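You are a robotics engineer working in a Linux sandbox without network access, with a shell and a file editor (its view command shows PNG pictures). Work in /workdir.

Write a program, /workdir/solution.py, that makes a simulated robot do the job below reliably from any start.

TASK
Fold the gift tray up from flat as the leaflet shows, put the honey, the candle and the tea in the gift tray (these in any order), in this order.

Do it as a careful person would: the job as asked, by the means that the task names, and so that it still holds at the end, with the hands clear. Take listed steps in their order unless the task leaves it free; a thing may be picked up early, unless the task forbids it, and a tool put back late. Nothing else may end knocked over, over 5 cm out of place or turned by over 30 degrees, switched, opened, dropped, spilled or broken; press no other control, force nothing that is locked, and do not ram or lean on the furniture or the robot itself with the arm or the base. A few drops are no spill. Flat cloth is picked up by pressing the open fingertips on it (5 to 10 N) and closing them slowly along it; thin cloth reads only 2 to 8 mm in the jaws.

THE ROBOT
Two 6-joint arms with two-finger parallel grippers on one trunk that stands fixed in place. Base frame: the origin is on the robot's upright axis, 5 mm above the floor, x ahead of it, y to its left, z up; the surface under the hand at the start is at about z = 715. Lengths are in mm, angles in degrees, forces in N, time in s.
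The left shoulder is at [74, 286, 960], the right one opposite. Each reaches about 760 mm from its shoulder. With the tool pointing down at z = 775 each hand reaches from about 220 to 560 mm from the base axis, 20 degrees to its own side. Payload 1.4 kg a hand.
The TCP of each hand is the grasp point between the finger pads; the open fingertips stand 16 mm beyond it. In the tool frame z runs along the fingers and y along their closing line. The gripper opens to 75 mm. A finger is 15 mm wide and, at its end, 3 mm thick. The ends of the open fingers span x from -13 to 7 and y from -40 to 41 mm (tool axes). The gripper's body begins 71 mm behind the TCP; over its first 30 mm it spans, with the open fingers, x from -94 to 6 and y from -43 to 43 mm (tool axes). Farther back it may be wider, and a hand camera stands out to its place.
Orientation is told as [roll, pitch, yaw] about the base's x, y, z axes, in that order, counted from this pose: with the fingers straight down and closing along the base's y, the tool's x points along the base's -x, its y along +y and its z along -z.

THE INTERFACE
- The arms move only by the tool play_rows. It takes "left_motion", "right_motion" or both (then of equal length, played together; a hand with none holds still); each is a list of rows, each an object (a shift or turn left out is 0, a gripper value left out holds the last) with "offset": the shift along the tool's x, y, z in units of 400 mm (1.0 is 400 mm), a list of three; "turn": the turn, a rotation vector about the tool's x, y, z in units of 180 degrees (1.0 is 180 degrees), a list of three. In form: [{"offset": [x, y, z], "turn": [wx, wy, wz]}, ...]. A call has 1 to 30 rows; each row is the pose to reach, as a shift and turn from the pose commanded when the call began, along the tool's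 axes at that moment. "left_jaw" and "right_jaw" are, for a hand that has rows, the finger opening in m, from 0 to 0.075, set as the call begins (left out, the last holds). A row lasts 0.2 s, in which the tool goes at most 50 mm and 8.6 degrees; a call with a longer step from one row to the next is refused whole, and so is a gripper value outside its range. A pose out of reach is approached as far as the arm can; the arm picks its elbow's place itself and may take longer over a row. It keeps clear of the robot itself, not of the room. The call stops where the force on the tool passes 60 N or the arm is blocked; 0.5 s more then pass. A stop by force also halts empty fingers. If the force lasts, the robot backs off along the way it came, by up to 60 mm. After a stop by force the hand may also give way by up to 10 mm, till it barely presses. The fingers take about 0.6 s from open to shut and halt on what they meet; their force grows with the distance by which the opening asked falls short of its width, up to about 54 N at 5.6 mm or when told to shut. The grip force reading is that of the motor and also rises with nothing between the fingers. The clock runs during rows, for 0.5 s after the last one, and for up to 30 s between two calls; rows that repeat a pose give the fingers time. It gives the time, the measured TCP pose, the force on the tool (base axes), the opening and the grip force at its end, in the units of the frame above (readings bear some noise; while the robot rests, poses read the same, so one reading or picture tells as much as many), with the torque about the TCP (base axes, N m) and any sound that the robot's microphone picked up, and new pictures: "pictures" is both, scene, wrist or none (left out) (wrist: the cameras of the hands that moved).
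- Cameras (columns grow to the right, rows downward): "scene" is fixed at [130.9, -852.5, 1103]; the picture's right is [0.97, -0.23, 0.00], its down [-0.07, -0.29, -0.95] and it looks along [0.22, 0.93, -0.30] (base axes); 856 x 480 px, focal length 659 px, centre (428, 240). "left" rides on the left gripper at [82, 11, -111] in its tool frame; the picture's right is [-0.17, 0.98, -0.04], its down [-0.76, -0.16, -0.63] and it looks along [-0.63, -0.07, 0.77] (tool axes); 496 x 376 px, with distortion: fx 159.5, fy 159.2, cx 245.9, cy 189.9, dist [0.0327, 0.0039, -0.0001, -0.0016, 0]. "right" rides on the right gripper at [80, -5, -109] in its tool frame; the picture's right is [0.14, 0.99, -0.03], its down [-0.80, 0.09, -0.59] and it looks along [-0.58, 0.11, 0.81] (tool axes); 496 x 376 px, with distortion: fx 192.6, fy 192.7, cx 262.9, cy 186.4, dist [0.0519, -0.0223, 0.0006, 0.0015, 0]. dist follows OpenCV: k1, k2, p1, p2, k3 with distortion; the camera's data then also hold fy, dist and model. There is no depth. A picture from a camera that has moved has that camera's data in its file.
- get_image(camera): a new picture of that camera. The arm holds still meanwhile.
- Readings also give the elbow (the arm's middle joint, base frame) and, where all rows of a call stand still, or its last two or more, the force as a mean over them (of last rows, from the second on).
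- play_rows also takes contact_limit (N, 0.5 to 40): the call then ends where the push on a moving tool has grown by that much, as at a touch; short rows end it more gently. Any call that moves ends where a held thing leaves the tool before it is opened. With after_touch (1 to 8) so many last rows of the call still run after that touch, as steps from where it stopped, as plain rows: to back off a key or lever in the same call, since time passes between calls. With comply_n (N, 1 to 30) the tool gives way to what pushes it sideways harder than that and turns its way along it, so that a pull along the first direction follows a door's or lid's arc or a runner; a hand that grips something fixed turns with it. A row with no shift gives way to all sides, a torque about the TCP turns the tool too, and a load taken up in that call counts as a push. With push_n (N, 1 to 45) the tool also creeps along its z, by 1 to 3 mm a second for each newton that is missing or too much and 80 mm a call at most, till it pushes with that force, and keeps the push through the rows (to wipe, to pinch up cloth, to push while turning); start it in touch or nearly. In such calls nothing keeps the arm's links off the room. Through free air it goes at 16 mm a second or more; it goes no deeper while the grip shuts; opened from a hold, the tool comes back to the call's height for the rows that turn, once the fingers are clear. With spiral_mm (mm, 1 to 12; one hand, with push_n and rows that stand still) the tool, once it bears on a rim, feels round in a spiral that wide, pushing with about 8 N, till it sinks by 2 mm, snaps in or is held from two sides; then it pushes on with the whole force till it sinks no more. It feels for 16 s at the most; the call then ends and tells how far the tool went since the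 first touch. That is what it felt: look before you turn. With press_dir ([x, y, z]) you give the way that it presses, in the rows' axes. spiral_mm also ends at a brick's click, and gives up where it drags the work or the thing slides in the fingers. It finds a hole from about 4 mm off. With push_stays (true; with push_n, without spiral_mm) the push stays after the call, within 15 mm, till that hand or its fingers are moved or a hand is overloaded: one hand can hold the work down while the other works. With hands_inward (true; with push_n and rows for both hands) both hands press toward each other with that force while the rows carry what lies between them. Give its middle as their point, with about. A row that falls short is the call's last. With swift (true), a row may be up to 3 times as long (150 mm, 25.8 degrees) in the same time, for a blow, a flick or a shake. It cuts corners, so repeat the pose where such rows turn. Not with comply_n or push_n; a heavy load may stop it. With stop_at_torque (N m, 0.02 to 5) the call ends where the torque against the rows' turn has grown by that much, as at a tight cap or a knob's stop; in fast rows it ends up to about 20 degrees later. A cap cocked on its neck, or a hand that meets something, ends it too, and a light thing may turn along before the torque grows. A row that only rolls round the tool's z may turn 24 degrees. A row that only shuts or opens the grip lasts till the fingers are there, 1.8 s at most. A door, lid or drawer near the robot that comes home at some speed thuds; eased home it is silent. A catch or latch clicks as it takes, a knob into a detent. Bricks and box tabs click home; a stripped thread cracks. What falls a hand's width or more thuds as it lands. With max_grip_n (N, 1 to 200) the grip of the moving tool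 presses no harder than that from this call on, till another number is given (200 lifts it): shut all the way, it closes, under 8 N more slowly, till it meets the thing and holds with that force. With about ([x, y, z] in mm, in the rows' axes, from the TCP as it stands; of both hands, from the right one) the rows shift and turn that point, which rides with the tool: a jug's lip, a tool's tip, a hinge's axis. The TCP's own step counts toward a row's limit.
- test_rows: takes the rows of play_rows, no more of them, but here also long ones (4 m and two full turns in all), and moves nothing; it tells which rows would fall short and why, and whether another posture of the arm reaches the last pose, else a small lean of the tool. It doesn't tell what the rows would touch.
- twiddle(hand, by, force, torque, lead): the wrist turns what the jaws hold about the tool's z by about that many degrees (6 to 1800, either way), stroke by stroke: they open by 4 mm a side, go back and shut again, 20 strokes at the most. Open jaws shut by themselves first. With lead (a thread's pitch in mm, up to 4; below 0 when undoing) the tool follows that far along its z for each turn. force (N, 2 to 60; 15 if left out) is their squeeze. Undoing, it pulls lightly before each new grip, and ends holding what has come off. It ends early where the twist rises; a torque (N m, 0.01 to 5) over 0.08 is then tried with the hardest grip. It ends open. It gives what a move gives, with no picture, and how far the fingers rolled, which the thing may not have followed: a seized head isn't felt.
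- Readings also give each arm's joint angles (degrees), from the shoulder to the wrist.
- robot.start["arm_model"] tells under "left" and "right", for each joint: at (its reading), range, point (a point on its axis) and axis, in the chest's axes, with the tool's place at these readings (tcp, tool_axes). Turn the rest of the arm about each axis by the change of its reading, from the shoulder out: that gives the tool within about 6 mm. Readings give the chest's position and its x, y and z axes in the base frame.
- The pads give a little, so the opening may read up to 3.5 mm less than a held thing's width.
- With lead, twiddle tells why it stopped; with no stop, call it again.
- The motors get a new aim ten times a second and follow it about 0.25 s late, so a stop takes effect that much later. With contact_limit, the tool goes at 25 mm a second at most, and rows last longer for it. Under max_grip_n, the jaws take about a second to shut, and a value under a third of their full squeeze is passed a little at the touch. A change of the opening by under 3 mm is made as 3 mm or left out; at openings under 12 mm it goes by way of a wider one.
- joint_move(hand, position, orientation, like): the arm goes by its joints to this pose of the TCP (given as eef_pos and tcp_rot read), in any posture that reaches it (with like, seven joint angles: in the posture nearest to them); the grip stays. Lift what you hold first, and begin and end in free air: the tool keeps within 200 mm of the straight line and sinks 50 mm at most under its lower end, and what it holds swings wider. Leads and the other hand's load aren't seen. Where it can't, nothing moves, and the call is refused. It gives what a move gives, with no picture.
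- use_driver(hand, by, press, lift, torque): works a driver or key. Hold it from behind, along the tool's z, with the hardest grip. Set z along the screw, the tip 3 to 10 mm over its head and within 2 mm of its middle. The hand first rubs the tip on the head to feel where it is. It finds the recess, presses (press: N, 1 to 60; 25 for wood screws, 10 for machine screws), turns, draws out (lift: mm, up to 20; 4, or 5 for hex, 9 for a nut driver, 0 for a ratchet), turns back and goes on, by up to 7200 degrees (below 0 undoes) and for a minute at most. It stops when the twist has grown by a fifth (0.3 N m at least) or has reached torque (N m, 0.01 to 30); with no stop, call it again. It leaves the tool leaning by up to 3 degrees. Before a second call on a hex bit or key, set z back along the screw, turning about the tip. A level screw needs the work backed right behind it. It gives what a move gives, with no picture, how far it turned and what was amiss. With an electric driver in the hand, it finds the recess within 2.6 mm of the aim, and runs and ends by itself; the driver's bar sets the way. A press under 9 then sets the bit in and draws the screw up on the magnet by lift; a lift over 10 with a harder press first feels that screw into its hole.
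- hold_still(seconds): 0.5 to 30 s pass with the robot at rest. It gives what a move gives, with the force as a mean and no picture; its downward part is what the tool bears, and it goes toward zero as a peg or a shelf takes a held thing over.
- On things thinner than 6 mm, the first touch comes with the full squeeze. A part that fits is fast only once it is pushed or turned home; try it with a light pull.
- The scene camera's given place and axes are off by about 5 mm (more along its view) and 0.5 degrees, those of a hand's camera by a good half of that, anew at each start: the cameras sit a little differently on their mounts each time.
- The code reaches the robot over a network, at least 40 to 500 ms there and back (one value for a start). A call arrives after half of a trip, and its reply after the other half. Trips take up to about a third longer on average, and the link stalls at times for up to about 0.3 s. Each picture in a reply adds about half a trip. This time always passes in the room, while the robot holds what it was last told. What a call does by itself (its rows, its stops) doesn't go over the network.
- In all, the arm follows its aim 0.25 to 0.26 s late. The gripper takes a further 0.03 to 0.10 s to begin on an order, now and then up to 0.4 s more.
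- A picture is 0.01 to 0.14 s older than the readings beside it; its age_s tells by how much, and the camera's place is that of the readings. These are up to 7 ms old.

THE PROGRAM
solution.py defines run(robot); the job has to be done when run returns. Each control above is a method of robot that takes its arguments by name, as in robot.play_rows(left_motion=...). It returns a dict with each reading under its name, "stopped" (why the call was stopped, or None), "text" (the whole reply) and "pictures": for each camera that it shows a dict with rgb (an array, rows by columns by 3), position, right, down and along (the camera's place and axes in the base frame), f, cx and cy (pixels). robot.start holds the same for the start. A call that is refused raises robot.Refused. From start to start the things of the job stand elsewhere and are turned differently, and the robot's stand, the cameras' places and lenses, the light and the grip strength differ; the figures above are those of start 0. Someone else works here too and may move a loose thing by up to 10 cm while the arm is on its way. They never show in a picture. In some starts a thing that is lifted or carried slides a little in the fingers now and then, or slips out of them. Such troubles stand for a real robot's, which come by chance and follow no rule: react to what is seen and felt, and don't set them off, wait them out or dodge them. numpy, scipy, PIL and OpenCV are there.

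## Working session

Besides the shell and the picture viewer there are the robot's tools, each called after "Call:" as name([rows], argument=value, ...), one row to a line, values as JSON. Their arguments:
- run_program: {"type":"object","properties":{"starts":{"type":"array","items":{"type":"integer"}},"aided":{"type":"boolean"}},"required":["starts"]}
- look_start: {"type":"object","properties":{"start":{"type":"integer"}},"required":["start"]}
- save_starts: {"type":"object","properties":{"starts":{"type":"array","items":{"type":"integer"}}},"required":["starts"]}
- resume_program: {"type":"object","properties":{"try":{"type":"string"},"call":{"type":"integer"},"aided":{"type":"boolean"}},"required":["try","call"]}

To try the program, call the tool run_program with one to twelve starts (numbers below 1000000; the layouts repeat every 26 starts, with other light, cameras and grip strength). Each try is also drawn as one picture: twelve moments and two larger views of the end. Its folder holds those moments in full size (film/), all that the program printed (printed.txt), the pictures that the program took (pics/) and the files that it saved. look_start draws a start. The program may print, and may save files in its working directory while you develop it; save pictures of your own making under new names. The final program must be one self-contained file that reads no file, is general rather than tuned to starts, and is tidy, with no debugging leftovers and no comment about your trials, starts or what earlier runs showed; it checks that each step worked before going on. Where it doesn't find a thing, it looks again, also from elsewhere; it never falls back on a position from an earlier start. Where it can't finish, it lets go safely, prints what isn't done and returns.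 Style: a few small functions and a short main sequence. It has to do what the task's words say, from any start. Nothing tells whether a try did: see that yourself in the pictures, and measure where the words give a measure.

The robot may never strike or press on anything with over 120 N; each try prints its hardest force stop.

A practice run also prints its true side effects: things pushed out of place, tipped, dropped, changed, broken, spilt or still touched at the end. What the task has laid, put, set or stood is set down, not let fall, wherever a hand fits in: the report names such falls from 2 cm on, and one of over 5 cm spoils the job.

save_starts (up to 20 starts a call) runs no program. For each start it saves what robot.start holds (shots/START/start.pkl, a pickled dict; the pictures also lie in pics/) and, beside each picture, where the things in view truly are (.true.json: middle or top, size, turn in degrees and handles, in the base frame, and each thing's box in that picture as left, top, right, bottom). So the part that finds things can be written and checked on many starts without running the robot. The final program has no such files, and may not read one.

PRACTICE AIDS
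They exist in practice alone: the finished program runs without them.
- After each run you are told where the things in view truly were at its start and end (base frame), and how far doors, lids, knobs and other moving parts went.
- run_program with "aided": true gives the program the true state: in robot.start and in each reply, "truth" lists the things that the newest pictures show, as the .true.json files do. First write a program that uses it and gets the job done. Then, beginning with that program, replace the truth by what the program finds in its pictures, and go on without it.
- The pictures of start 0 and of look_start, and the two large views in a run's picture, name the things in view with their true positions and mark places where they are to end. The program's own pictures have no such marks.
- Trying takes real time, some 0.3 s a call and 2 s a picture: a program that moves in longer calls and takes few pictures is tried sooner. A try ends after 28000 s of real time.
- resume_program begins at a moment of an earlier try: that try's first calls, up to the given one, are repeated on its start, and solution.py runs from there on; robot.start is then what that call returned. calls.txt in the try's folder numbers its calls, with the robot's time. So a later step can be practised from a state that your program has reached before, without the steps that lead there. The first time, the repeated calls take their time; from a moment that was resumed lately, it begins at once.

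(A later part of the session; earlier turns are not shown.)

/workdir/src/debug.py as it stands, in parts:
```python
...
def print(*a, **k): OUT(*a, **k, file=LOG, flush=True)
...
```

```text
Trying again to put all three items in the tray: stopped in row 1 (left hand): the held thing left the tool; the commanded pose is now the measured one
Done: the tray is folded and the honey, the candle and the tea are in it.

start 107: the program ran to its end; ended at 1270 s after 645 calls; force stops 0; side effects: none; picture: runs/160_start107/film.png
truly, at the start (base frame, mm): gift tray middle [402.0, 81.0, 723.0], turned -91.0 degrees; honey middle [306.0, 378.0, 752.0], turned 153.0 degrees; gift tray inside top [406.0, 81.0, 724.0], turned -91.0 degrees; candle middle [257.0, -238.0, 755.0], turned 4.0 degrees; tea middle [458.0, -184.0, 761.0], turned -30.0 degrees; gift tray right inner wall middle [400.0, -108.0, 723.0], turned to 0.0 degrees (shut 90.0, open 0.0); gift tray left outer wall middle [404.0, 211.0, 723.0], turned to 0.0 degrees (shut 90.0, open 0.0); gift tray left front ear middle [312.0, 212.0, 723.0], turned to 0.0 degrees (shut 90.0, open 0.0); gift tray right wall top middle [400.0, -79.0, 723.0], turned to 0.0 degrees (shut 90.0, open 0.0); gift tray left wall top middle [405.0, 241.0, 723.0], turned to 0.0 degrees (shut 90.0, open 0.0); gift tray front wall middle [309.0, 83.0, 723.0], turned to 0.0 degrees (shut 90.0, open 0.0); gift tray right outer wall middle [401.0, -49.0, 723.0], turned to 0.0 degrees (shut 90.0, open 0.0); gift tray right front ear middle [309.0, -47.0, 723.0], turned to 0.0 degrees (shut 90.0, open 0.0); gift tray left inner wall middle [405.0, 271.0, 723.0], turned to 0.0 degrees (shut 90.0, open 0.0);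 gift tray left back ear middle [496.0, 210.0, 723.0], turned to 0.0 degrees (shut 90.0, open 0.0); gift tray back wall middle [496.0, 80.0, 723.0], turned to 0.0 degrees (shut 90.0, open 0.0)
truly, at the end (base frame, mm): gift tray middle [391.0, 36.0, 723.0], turned -93.0 degrees; honey middle [365.0, 97.0, 755.0], turned 160.0 degrees; gift tray inside top [395.0, 35.0, 724.0], turned -93.0 degrees; candle middle [365.0, -17.0, 758.0], turned 108.0 degrees; tea middle [411.0, 34.0, 764.0], turned 102.0 degrees; gift tray left wall top middle [397.0, 136.0, 776.0], turned to 91.4 degrees (shut 90.0, open 0.0); gift tray left outer wall middle [397.0, 139.0, 749.0], turned to 89.5 degrees (shut 90.0, open 0.0); gift tray left inner wall middle [397.0, 132.0, 749.0], turned to 87.8 degrees (shut 90.0, open 0.0); gift tray right wall top middle [386.0, -64.0, 775.0], turned to 93.6 degrees (shut 90.0, open 0.0); gift tray right front ear middle [349.0, -62.0, 748.0], turned to 89.6 degrees (shut 90.0, open 0.0); gift tray right outer wall middle [385.0, -68.0, 749.0], turned to 89.5 degrees (shut 90.0, open 0.0); gift tray right inner wall middle [386.0, -61.0, 749.0], turned to 85.6 degrees (shut 90.0, open 0.0); gift tray front wall middle [325.0, 40.0, 749.0], turned to 89.4 degrees (shut 90.0, open 0.0); gift tray back wall middle [458.0, 32.0, 749.0], turned to 89.4 degrees (shut 90.0, open 0.0)
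truly, parts that move: gift tray right inner wall turns from 90 (shut) to 0 (open) degrees: 0 at the start, -0.1 to 120 on the way, 85.6 at the end; gift tray left outer wall turns from 90 (shut) to 0 (open) degrees: 0 at the start, 0 to 90.5 on the way, 89.5 at the end; gift tray left front ear turns from 90 (shut) to 0 (open) degrees: 0 at the start, -64.9 to 154.3 on the way, 89.6 at the end; gift tray right wall top turns from 90 (shut) to 0 (open) degrees: 0 at the start, 0 to 100 on the way, 93.6 at the end; gift tray left wall top turns from 90 (shut) to 0 (open) degrees: 0 at the start, 0 to 99.8 on the way, 91.4 at the end; gift tray front wall turns from 90 (shut) to 0 (open) degrees: 0 at the start, 0 to 156.7 on the way, 89.4 at the end; gift tray right outer wall turns from 90 (shut) to 0 (open) degrees: 0 at the start, 0 to 90.5 on the way, 89.5 at the end; gift tray right front ear turns from 90 (shut) to 0 (open) degrees: 0 at the start, -64.9 to 153 on the way, 89.6 at the end
Done: the tray is folded and the honey, the candle and the tea are in it.

start 108: the program ran to its end; ended at 1504 s after 838 calls; force stops 1, the hardest at 60 N; side effects: none; picture: runs/160_start108/film.png
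truly, at the start (base frame, mm): gift tray middle [386.0, 105.0, 720.0], turned -104.0 degrees; honey middle [508.0, 396.0, 747.0], turned -128.0 degrees; gift tray inside top [390.0, 105.0, 721.0], turned -104.0 degrees; candle middle [419.0, -276.0, 755.0], turned 114.0 degrees; tea middle [304.0, -288.0, 757.0], turned -163.0 degrees; gift tray right inner wall middle [342.0, -78.0, 720.0], turned to 0.0 degrees (shut 90.0, open 0.0); gift tray right wall top middle [348.0, -50.0, 720.0], turned to 0.0 degrees (shut 90.0, open 0.0); gift tray front wall middle [295.0, 127.0, 720.0], turned to 0.0 degrees (shut 90.0, open 0.0); gift tray left front ear middle [327.0, 253.0, 720.0], turned to 0.0 degrees (shut 90.0, open 0.0); gift tray left outer wall middle [416.0, 232.0, 720.0], turned to 0.0 degrees (shut 90.0, open 0.0); gift tray right outer wall middle [355.0, -21.0, 720.0], turned to 0.0 degrees (shut 90.0, open 0.0); gift tray left wall top middle [423.0, 261.0, 720.0], turned to 0.0 degrees (shut 90.0, open 0.0); gift tray right front ear middle [266.0, 1.0, 720.0], turned to 0.0 degrees (shut 90.0, open 0.0); gift tray left inner wall middle [430.0, 289.0, 720.0], turned to 0.0 degrees (shut 90.0, open 0.0); gift tray right back ear middle [445.0, -42.0, 720.0], turned to 0.0 degrees (shut 90.0, open 0.0); gift tray back wall middle [476.0, 84.0, 720.0], turned to 0.0 degrees (shut 90.0, open 0.0)
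truly, at the end (base frame, mm): gift tray middle [389.0, 22.0, 720.0], turned -90.0 degrees; honey middle [365.0, 72.0, 750.0], turned 121.0 degrees; gift tray inside top [393.0, 22.0, 721.0], turned -90.0 degrees; candle middle [361.0, -36.0, 758.0], turned 119.0 degrees; tea middle [407.0, 14.0, 760.0], turned -179.0 degrees; gift tray left wall top middle [388.0, 122.0, 773.0], turned to 91.4 degrees (shut 90.0, open 0.0); gift tray left outer wall middle [388.0, 125.0, 747.0], turned to 89.5 degrees (shut 90.0, open 0.0); gift tray left inner wall middle [388.0, 118.0, 747.0], turned to 87.8 degrees (shut 90.0, open 0.0); gift tray right wall top middle [389.0, -79.0, 773.0], turned to 93.6 degrees (shut 90.0, open 0.0); gift tray right outer wall middle [389.0, -82.0, 747.0], turned to 89.5 degrees (shut 90.0, open 0.0); gift tray right inner wall middle [389.0, -75.0, 746.0], turned to 85.6 degrees (shut 90.0, open 0.0); gift tray front wall middle [322.0, 21.0, 747.0], turned to 89.5 degrees (shut 90.0, open 0.0); gift tray back wall middle [455.0, 22.0, 747.0], turned to 89.4 degrees (shut 90.0, open 0.0)
truly, parts that move: gift tray right inner wall turns from 90 (shut) to 0 (open) degrees: 0 at the start, -0.2 to 108.4 on the way, 85.6 at the end; gift tray right wall top turns from 90 (shut) to 0 (open) degrees: 0 at the start, 0 to 99.8 on the way, 93.6 at the end; gift tray front wall turns from 90 (shut) to 0 (open) degrees: 0 at the start, 0 to 143.9 on the way, 89.5 at the end; gift tray left front ear turns from 90 (shut) to 0 (open) degrees: 0 at the start, -21.3 to 151.4 on the way, 89.6 at the end; gift tray left outer wall turns from 90 (shut) to 0 (open) degrees: 0 at the start, 0 to 90.5 on the way, 89.5 at the end; gift tray right outer wall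 turns from 90 (shut) to 0 (open) degrees: 0 at the start, 0 to 90.5 on the way, 89.5 at the end; gift tray left wall top turns from 90 (shut) to 0 (open) degrees: 0 at the start, 0 to 99.3 on the way, 91.4 at the end; gift tray right front ear turns from 90 (shut) to 0 (open) degrees: 0 at the start, -21.3 to 157.1 on the way, 89.6 at the end
Trying again to fold the front wall: stopped in row 2 (left hand): the force on the tool passed its limit at 60 N (the readings are from after the stop); the commanded pose is now the measured one
Trying again to fold the front wall: stopped in row 30 (left hand): the arm was blocked (hand on something outside); the commanded pose is now the measured one
Done: the tray is folded and the honey, the candle and the tea are in it.

start 109: the program ran to its end; ended at 1318 s after 712 calls; force stops 0; side effects: none; picture: runs/160_start109/film.png
truly, at the start (base frame, mm): gift tray middle [425.0, 81.0, 730.0], turned -99.0 degrees; honey middle [263.0, 358.0, 758.0], turned -105.0 degrees; gift tray inside top [428.0, 81.0, 732.0], turned -99.0 degrees; candle middle [543.0, -199.0, 765.0], turned 66.0 degrees; tea middle [596.0, -87.0, 766.0], turned -72.0 degrees; gift tray left front ear middle [353.0, 223.0, 730.0], turned to 0.0 degrees (shut 90.0, open 0.0); gift tray right front ear middle [314.0, -33.0, 730.0], turned to 0.0 degrees (shut 90.0, open 0.0); gift tray left outer wall middle [444.0, 210.0, 730.0], turned to 0.0 degrees (shut 90.0, open 0.0); gift tray left wall top middle [449.0, 239.0, 730.0], turned to 0.0 degrees (shut 90.0, open 0.0); gift tray right inner wall middle [396.0, -106.0, 730.0], turned to 0.0 degrees (shut 90.0, open 0.0); gift tray front wall middle [332.0, 95.0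, 730.0], turned to 0.0 degrees (shut 90.0, open 0.0); gift tray right wall top middle [400.0, -77.0, 730.0], turned to 0.0 degrees (shut 90.0, open 0.0); gift tray left inner wall middle [453.0, 268.0, 730.0], turned to 0.0 degrees (shut 90.0, open 0.0); gift tray right outer wall middle [405.0, -47.0, 730.0], turned to 0.0 degrees (shut 90.0, open 0.0); gift tray right back ear middle [496.0, -61.0, 730.0], turned to 0.0 degrees (shut 90.0, open 0.0); gift tray left back ear middle [535.0, 195.0, 730.0], turned to 0.0 degrees (shut 90.0, open 0.0)
truly, at the end (base frame, mm): gift tray middle [391.0, 35.0, 730.0], turned -89.0 degrees; honey middle [364.0, 101.0, 761.0], turned -89.0 degrees; gift tray inside top [395.0, 35.0, 732.0], turned -89.0 degrees; candle middle [371.0, -20.0, 768.0], turned 12.0 degrees; tea middle [417.0, 30.0, 769.0], turned -104.0 degrees; gift tray left wall top middle [389.0, 135.0, 783.0], turned to 92.6 degrees (shut 90.0, open 0.0); gift tray left front ear middle [352.0, 134.0, 756.0], turned to 89.6 degrees (shut 90.0, open 0.0); gift tray left outer wall middle [389.0, 139.0, 757.0], turned to 89.5 degrees (shut 90.0, open 0.0); gift tray left inner wall middle [389.0, 132.0, 757.0], turned to 86.6 degrees (shut 90.0, open 0.0); gift tray right wall top middle [393.0, -65.0, 783.0], turned to 93.6 degrees (shut 90.0, open 0.0); gift tray right front ear middle [356.0, -66.0, 756.0], turned to 89.6 degrees (shut 90.0, open 0.0); gift tray right outer wall middle [393.0, -68.0, 757.0], turned to 89.5 degrees (shut 90.0, open 0.0); gift tray right inner wall middle [393.0, -61.0, 757.0], turned to 85.6 degrees (shut 90.0, open 0.0); gift tray front wall middle [324.0, 34.0, 757.0], turned to 89.4 degrees (shut 90.0, open 0.0); gift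 tray back wall middle [458.0, 37.0, 757.0], turned to 89.4 degrees (shut 90.0, open 0.0); leaflet middle [670.0, 218.0, 848.0], turned -84.0 degrees
truly, parts that move: gift tray left front ear turns from 90 (shut) to 0 (open) degrees: 0 at the start, -13 to 151.8 on the way, 89.6 at the end; gift tray right front ear turns from 90 (shut) to 0 (open) degrees: 0 at the start, -13 to 152.1 on the way, 89.6 at the end; gift tray left outer wall turns from 90 (shut) to 0 (open) degrees: 0 at the start, 0 to 90.6 on the way, 89.5 at the end; gift tray left wall top turns from 90 (shut) to 0 (open) degrees: 0 at the start, 0 to 96.7 on the way, 92.6 at the end; gift tray right inner wall turns from 90 (shut) to 0 (open) degrees: 0 at the start, -0.2 to 107.5 on the way, 85.6 at the end; gift tray front wall turns from 90 (shut) to 0 (open) degrees: 0 at the start, 0 to 140.8 on the way, 89.4 at the end; gift tray right wall top turns from 90 (shut) to 0 (open) degrees: 0 at the start, 0 to 99.8 on the way, 93.6 at the end; gift tray left inner wall turns from 90 (shut) to 0 (open) degrees: 0 at the start, -0.3 to 111 on the way, 86.6 at the end
Done: the tray is folded and the honey, the candle and the tea are in it.

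start 110: the program ran to its end; ended at 1236 s after 710 calls; force stops 0; side effects: none; picture: runs/160_start110/film.png
truly, at the start (base frame, mm): gift tray middle [446.0, 70.0, 720.0], turned -91.0 degrees; honey middle [424.0, 406.0, 748.0], turned -130.0 degrees; gift tray inside top [450.0, 70.0, 722.0], turned -91.0 degrees; candle middle [554.0, -163.0, 751.0], turned 62.0 degrees; tea middle [404.0, -247.0, 758.0], turned -100.0 degrees; gift tray left front ear middle [356.0, 200.0, 720.0], turned to 0.0 degrees (shut 90.0, open 0.0); gift tray front wall middle [353.0, 71.0, 720.0], turned to 0.0 degrees (shut 90.0, open 0.0); gift tray left outer wall middle [448.0, 200.0, 720.0], turned to 0.0 degrees (shut 90.0, open 0.0); gift tray left wall top middle [448.0, 230.0, 720.0], turned to 0.0 degrees (shut 90.0, open 0.0); gift tray left inner wall middle [448.0, 259.0, 720.0], turned to 0.0 degrees (shut 90.0, open 0.0); gift tray right front ear middle [352.0, -58.0, 720.0], turned to 0.0 degrees (shut 90.0, open 0.0); gift tray left back ear middle [539.0, 198.0, 720.0], turned to 0.0 degrees (shut 90.0, open 0.0); gift tray back wall middle [539.0, 69.0, 720.0], turned to 0.0 degrees (shut 90.0, open 0.0); gift tray right outer wall middle [444.0, -60.0, 720.0], turned to 0.0 degrees (shut 90.0, open 0.0); gift tray right wall top middle [444.0, -90.0, 720.0], turned to 0.0 degrees (shut 90.0, open 0.0); gift tray right inner wall middle [443.0, -119.0, 720.0], turned to 0.0 degrees (shut 90.0, open 0.0)
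truly, at the end (base frame, mm): gift tray middle [409.0, 91.0, 720.0], turned -91.0 degrees; honey middle [385.0, 148.0, 750.0], turned -160.0 degrees; gift tray inside top [413.0, 91.0, 722.0], turned -91.0 degrees; candle middle [384.0, 37.0, 754.0], turned -3.0 degrees; tea middle [423.0, 87.0, 761.0], turned -135.0 degrees; gift tray left wall top middle [410.0, 191.0, 773.0], turned to 93.1 degrees (shut 90.0, open 0.0); gift tray left front ear middle [373.0, 192.0, 746.0], turned to 89.6 degrees (shut 90.0, open 0.0); gift tray left outer wall middle [410.0, 195.0, 747.0], turned to 89.5 degrees (shut 90.0, open 0.0); gift tray left inner wall middle [410.0, 188.0, 747.0], turned to 86.1 degrees (shut 90.0, open 0.0); gift tray front wall middle [342.0, 92.0, 747.0], turned to 89.4 degrees (shut 90.0, open 0.0); gift tray back wall middle [476.0, 90.0, 747.0], turned to 89.4 degrees (shut 90.0, open 0.0); gift tray right wall top middle [408.0, -9.0, 773.0], turned to 89.7 degrees (shut 90.0, open 0.0); gift tray right front ear middle [370.0, -9.0, 746.0], turned to 89.6 degrees (shut 90.0, open 0.0); gift tray right outer wall middle [408.0, -12.0, 747.0], turned to 89.5 degrees (shut 90.0, open 0.0); gift tray right inner wall middle [408.0, -5.0, 747.0], turned to 89.5 degrees (shut 90.0, open 0.0)
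truly, parts that move: gift tray left front ear turns from 90 (shut) to 0 (open) degrees: 0 at the start, -62.7 to 153.3 on the way, 89.6 at the end; gift tray front wall turns from 90 (shut) to 0 (open) degrees: 0 at the start, 0 to 156 on the way, 89.4 at the end; gift tray left outer wall turns from 90 (shut) to 0 (open) degrees: 0 at the start, 0 to 90.5 on the way, 89.5 at the end; gift tray left wall top turns from 90 (shut) to 0 (open) degrees: 0 at the start, 0 to 99.8 on the way, 93.1 at the end; gift tray left inner wall turns from 90 (shut) to 0 (open) degrees: 0 at the start, -0.1 to 120.2 on the way, 86.1 at the end; gift tray right front ear turns from 90 (shut) to 0 (open) degrees: 0 at the start, -62.7 to 153.4 on the way, 89.6 at the end; gift tray left back ear turns from 90 (shut) to 0 (open) degrees: 0 at the start, -45 to 152.5 on the way, 89.6 at the end; gift tray back wall turns from 90 (shut) to 0 (open) degrees: 0 at the start, 0 to 150.9 on the way, 89.4 at the end
Done: the tray is folded and the honey, the candle and the tea are in it.
```

```bash
cd /workdir && python -c "import solution; print('ok', hasattr(solution,'run'))" && wc -l solution.py && grep -n -i -E "truth|open\(|imwrite|pickle|np\.load|np\.save" solution.py; ls runs | tail -12; for s in 101 102 103 104 105 106 107 108 109 110; do echo "== $s"; tail -4 runs/160_start$s/printed.txt; done
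```

```text
ok True
1800 solution.py
158_start91
159_start91
160_start101
160_start102
160_start103
160_start104
160_start105
160_start106
160_start107
160_start108
160_start109
160_start110
== 101
Trying again to put all three items in the tray: stopped in row 1 (right hand): the held thing left the tool; the commanded pose is now the measured one
Done: the tray is folded and the honey, the candle and the tea are in it.
== 102
Done: the tray is folded and the honey, the candle and the tea are in it.
== 103
Trying again to fold the back wall: stopped in row 2 (right hand): the force on the tool passed its limit at 60 N (the readings are from after the stop); the commanded pose is now the measured one
Trying again to put all three items in the tray: the candle has moved
Done: the tray is folded and the honey, the candle and the tea are in it.
== 104
Trying again to put all three items in the tray: the candle has moved
Done: the tray is folded and the honey, the candle and the tea are in it.
== 105
Done: the tray is folded and the honey, the candle and the tea are in it.
== 106
Trying again to put all three items in the tray: stopped in row 1 (left hand): the held thing left the tool; the commanded pose is now the measured one
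Done: the tray is folded and the honey, the candle and the tea are in it.
== 107
Done: the tray is folded and the honey, the candle and the tea are in it.
== 108
Trying again to fold the front wall: stopped in row 2 (left hand): the force on the tool passed its limit at 60 N (the readings are from after the stop); the commanded pose is now the measured one
Trying again to fold the front wall: stopped in row 30 (left hand): the arm was blocked (hand on something outside); the commanded pose is now the measured one
Done: the tray is folded and the honey, the candle and the tea are in it.
== 109
Done: the tray is folded and the honey, the candle and the tea are in it.
== 110
Done: the tray is folded and the honey, the candle and the tea are in it.
```

View /workdir/runs/160_start101/film.png

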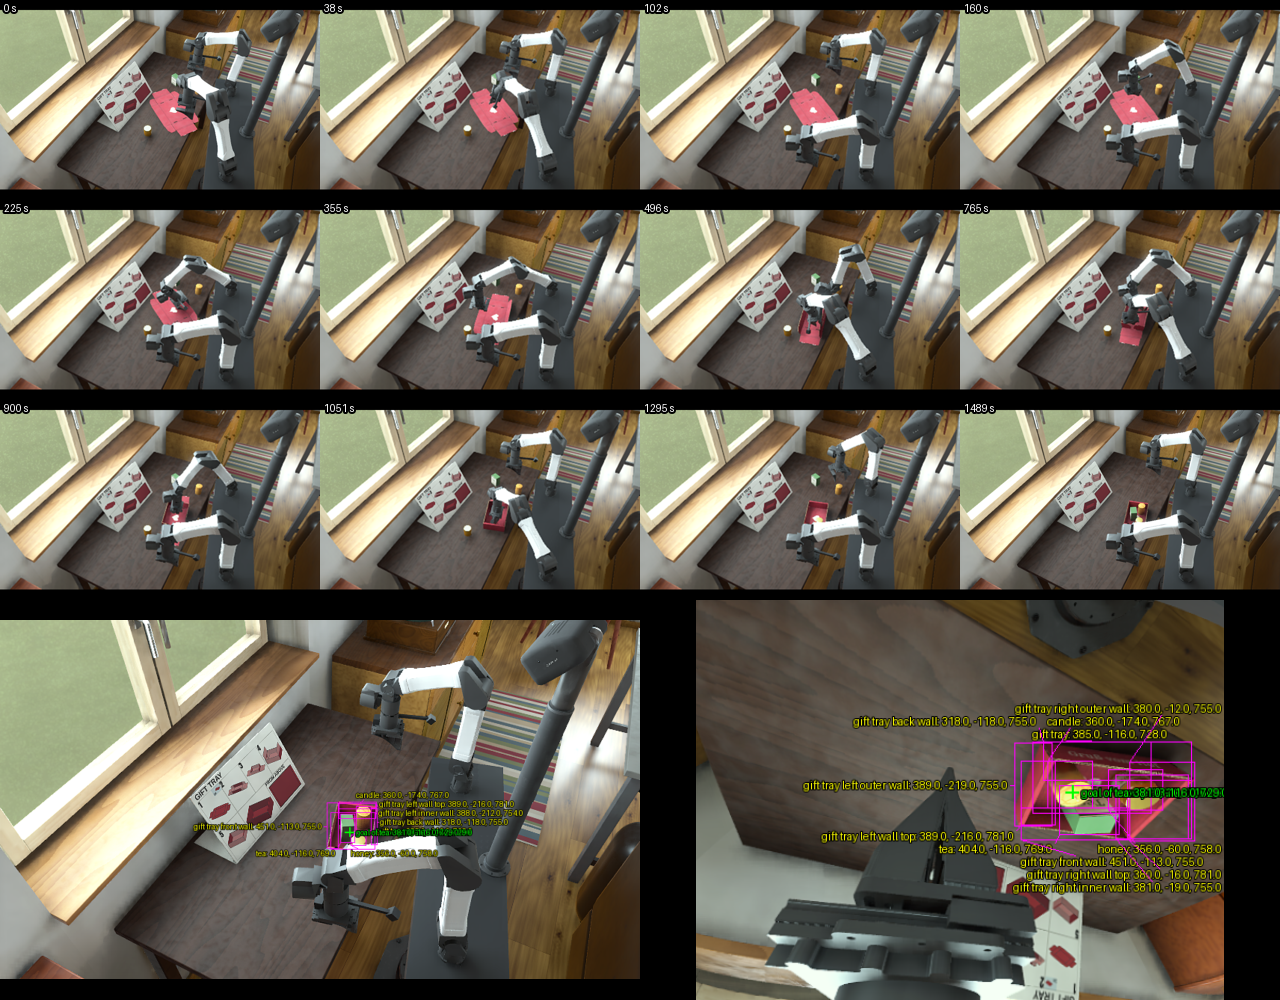

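View /workdir/runs/160_start106/film.png

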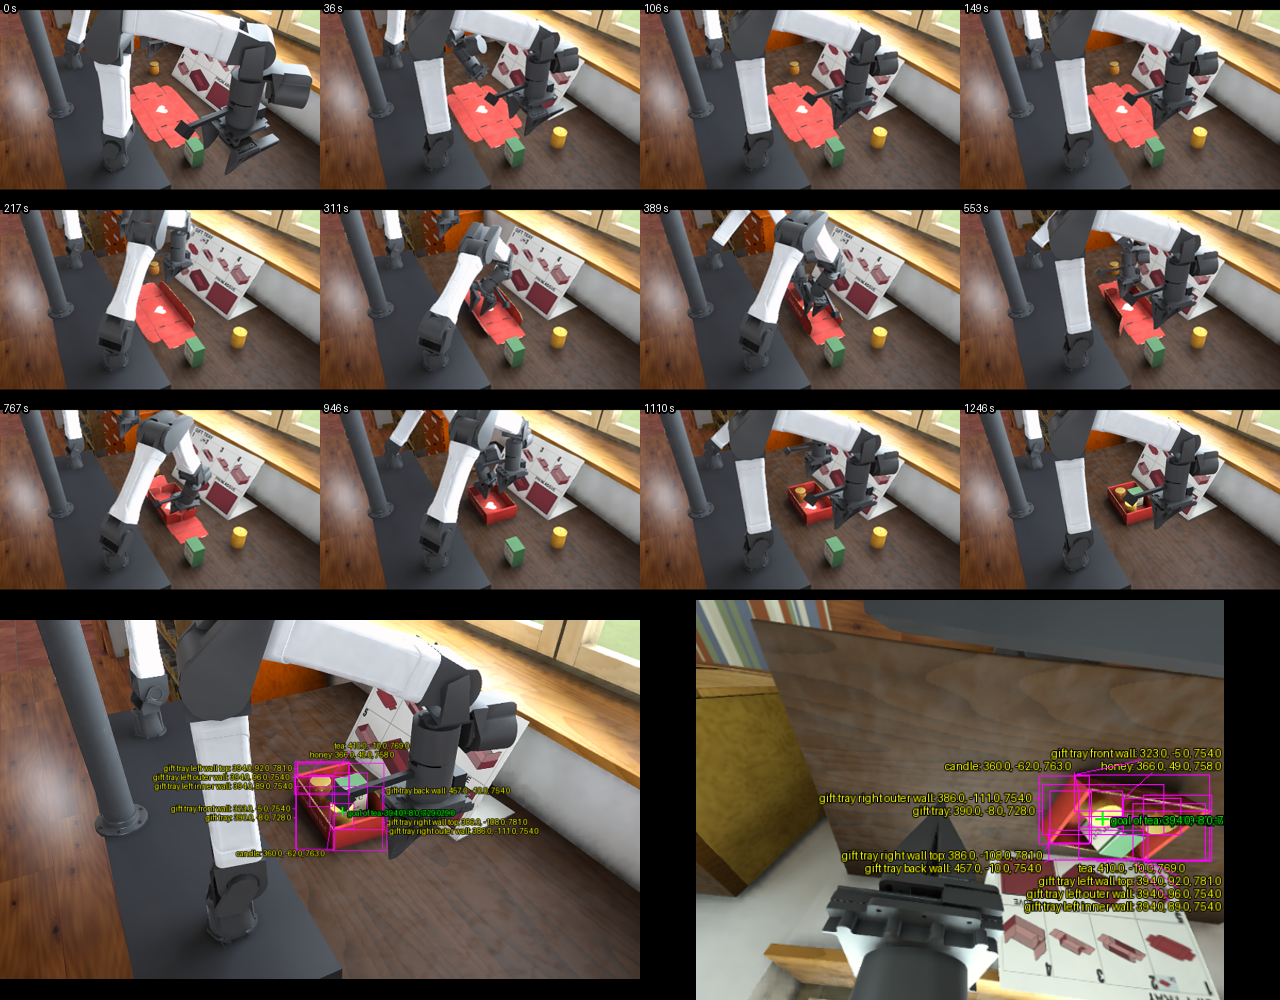

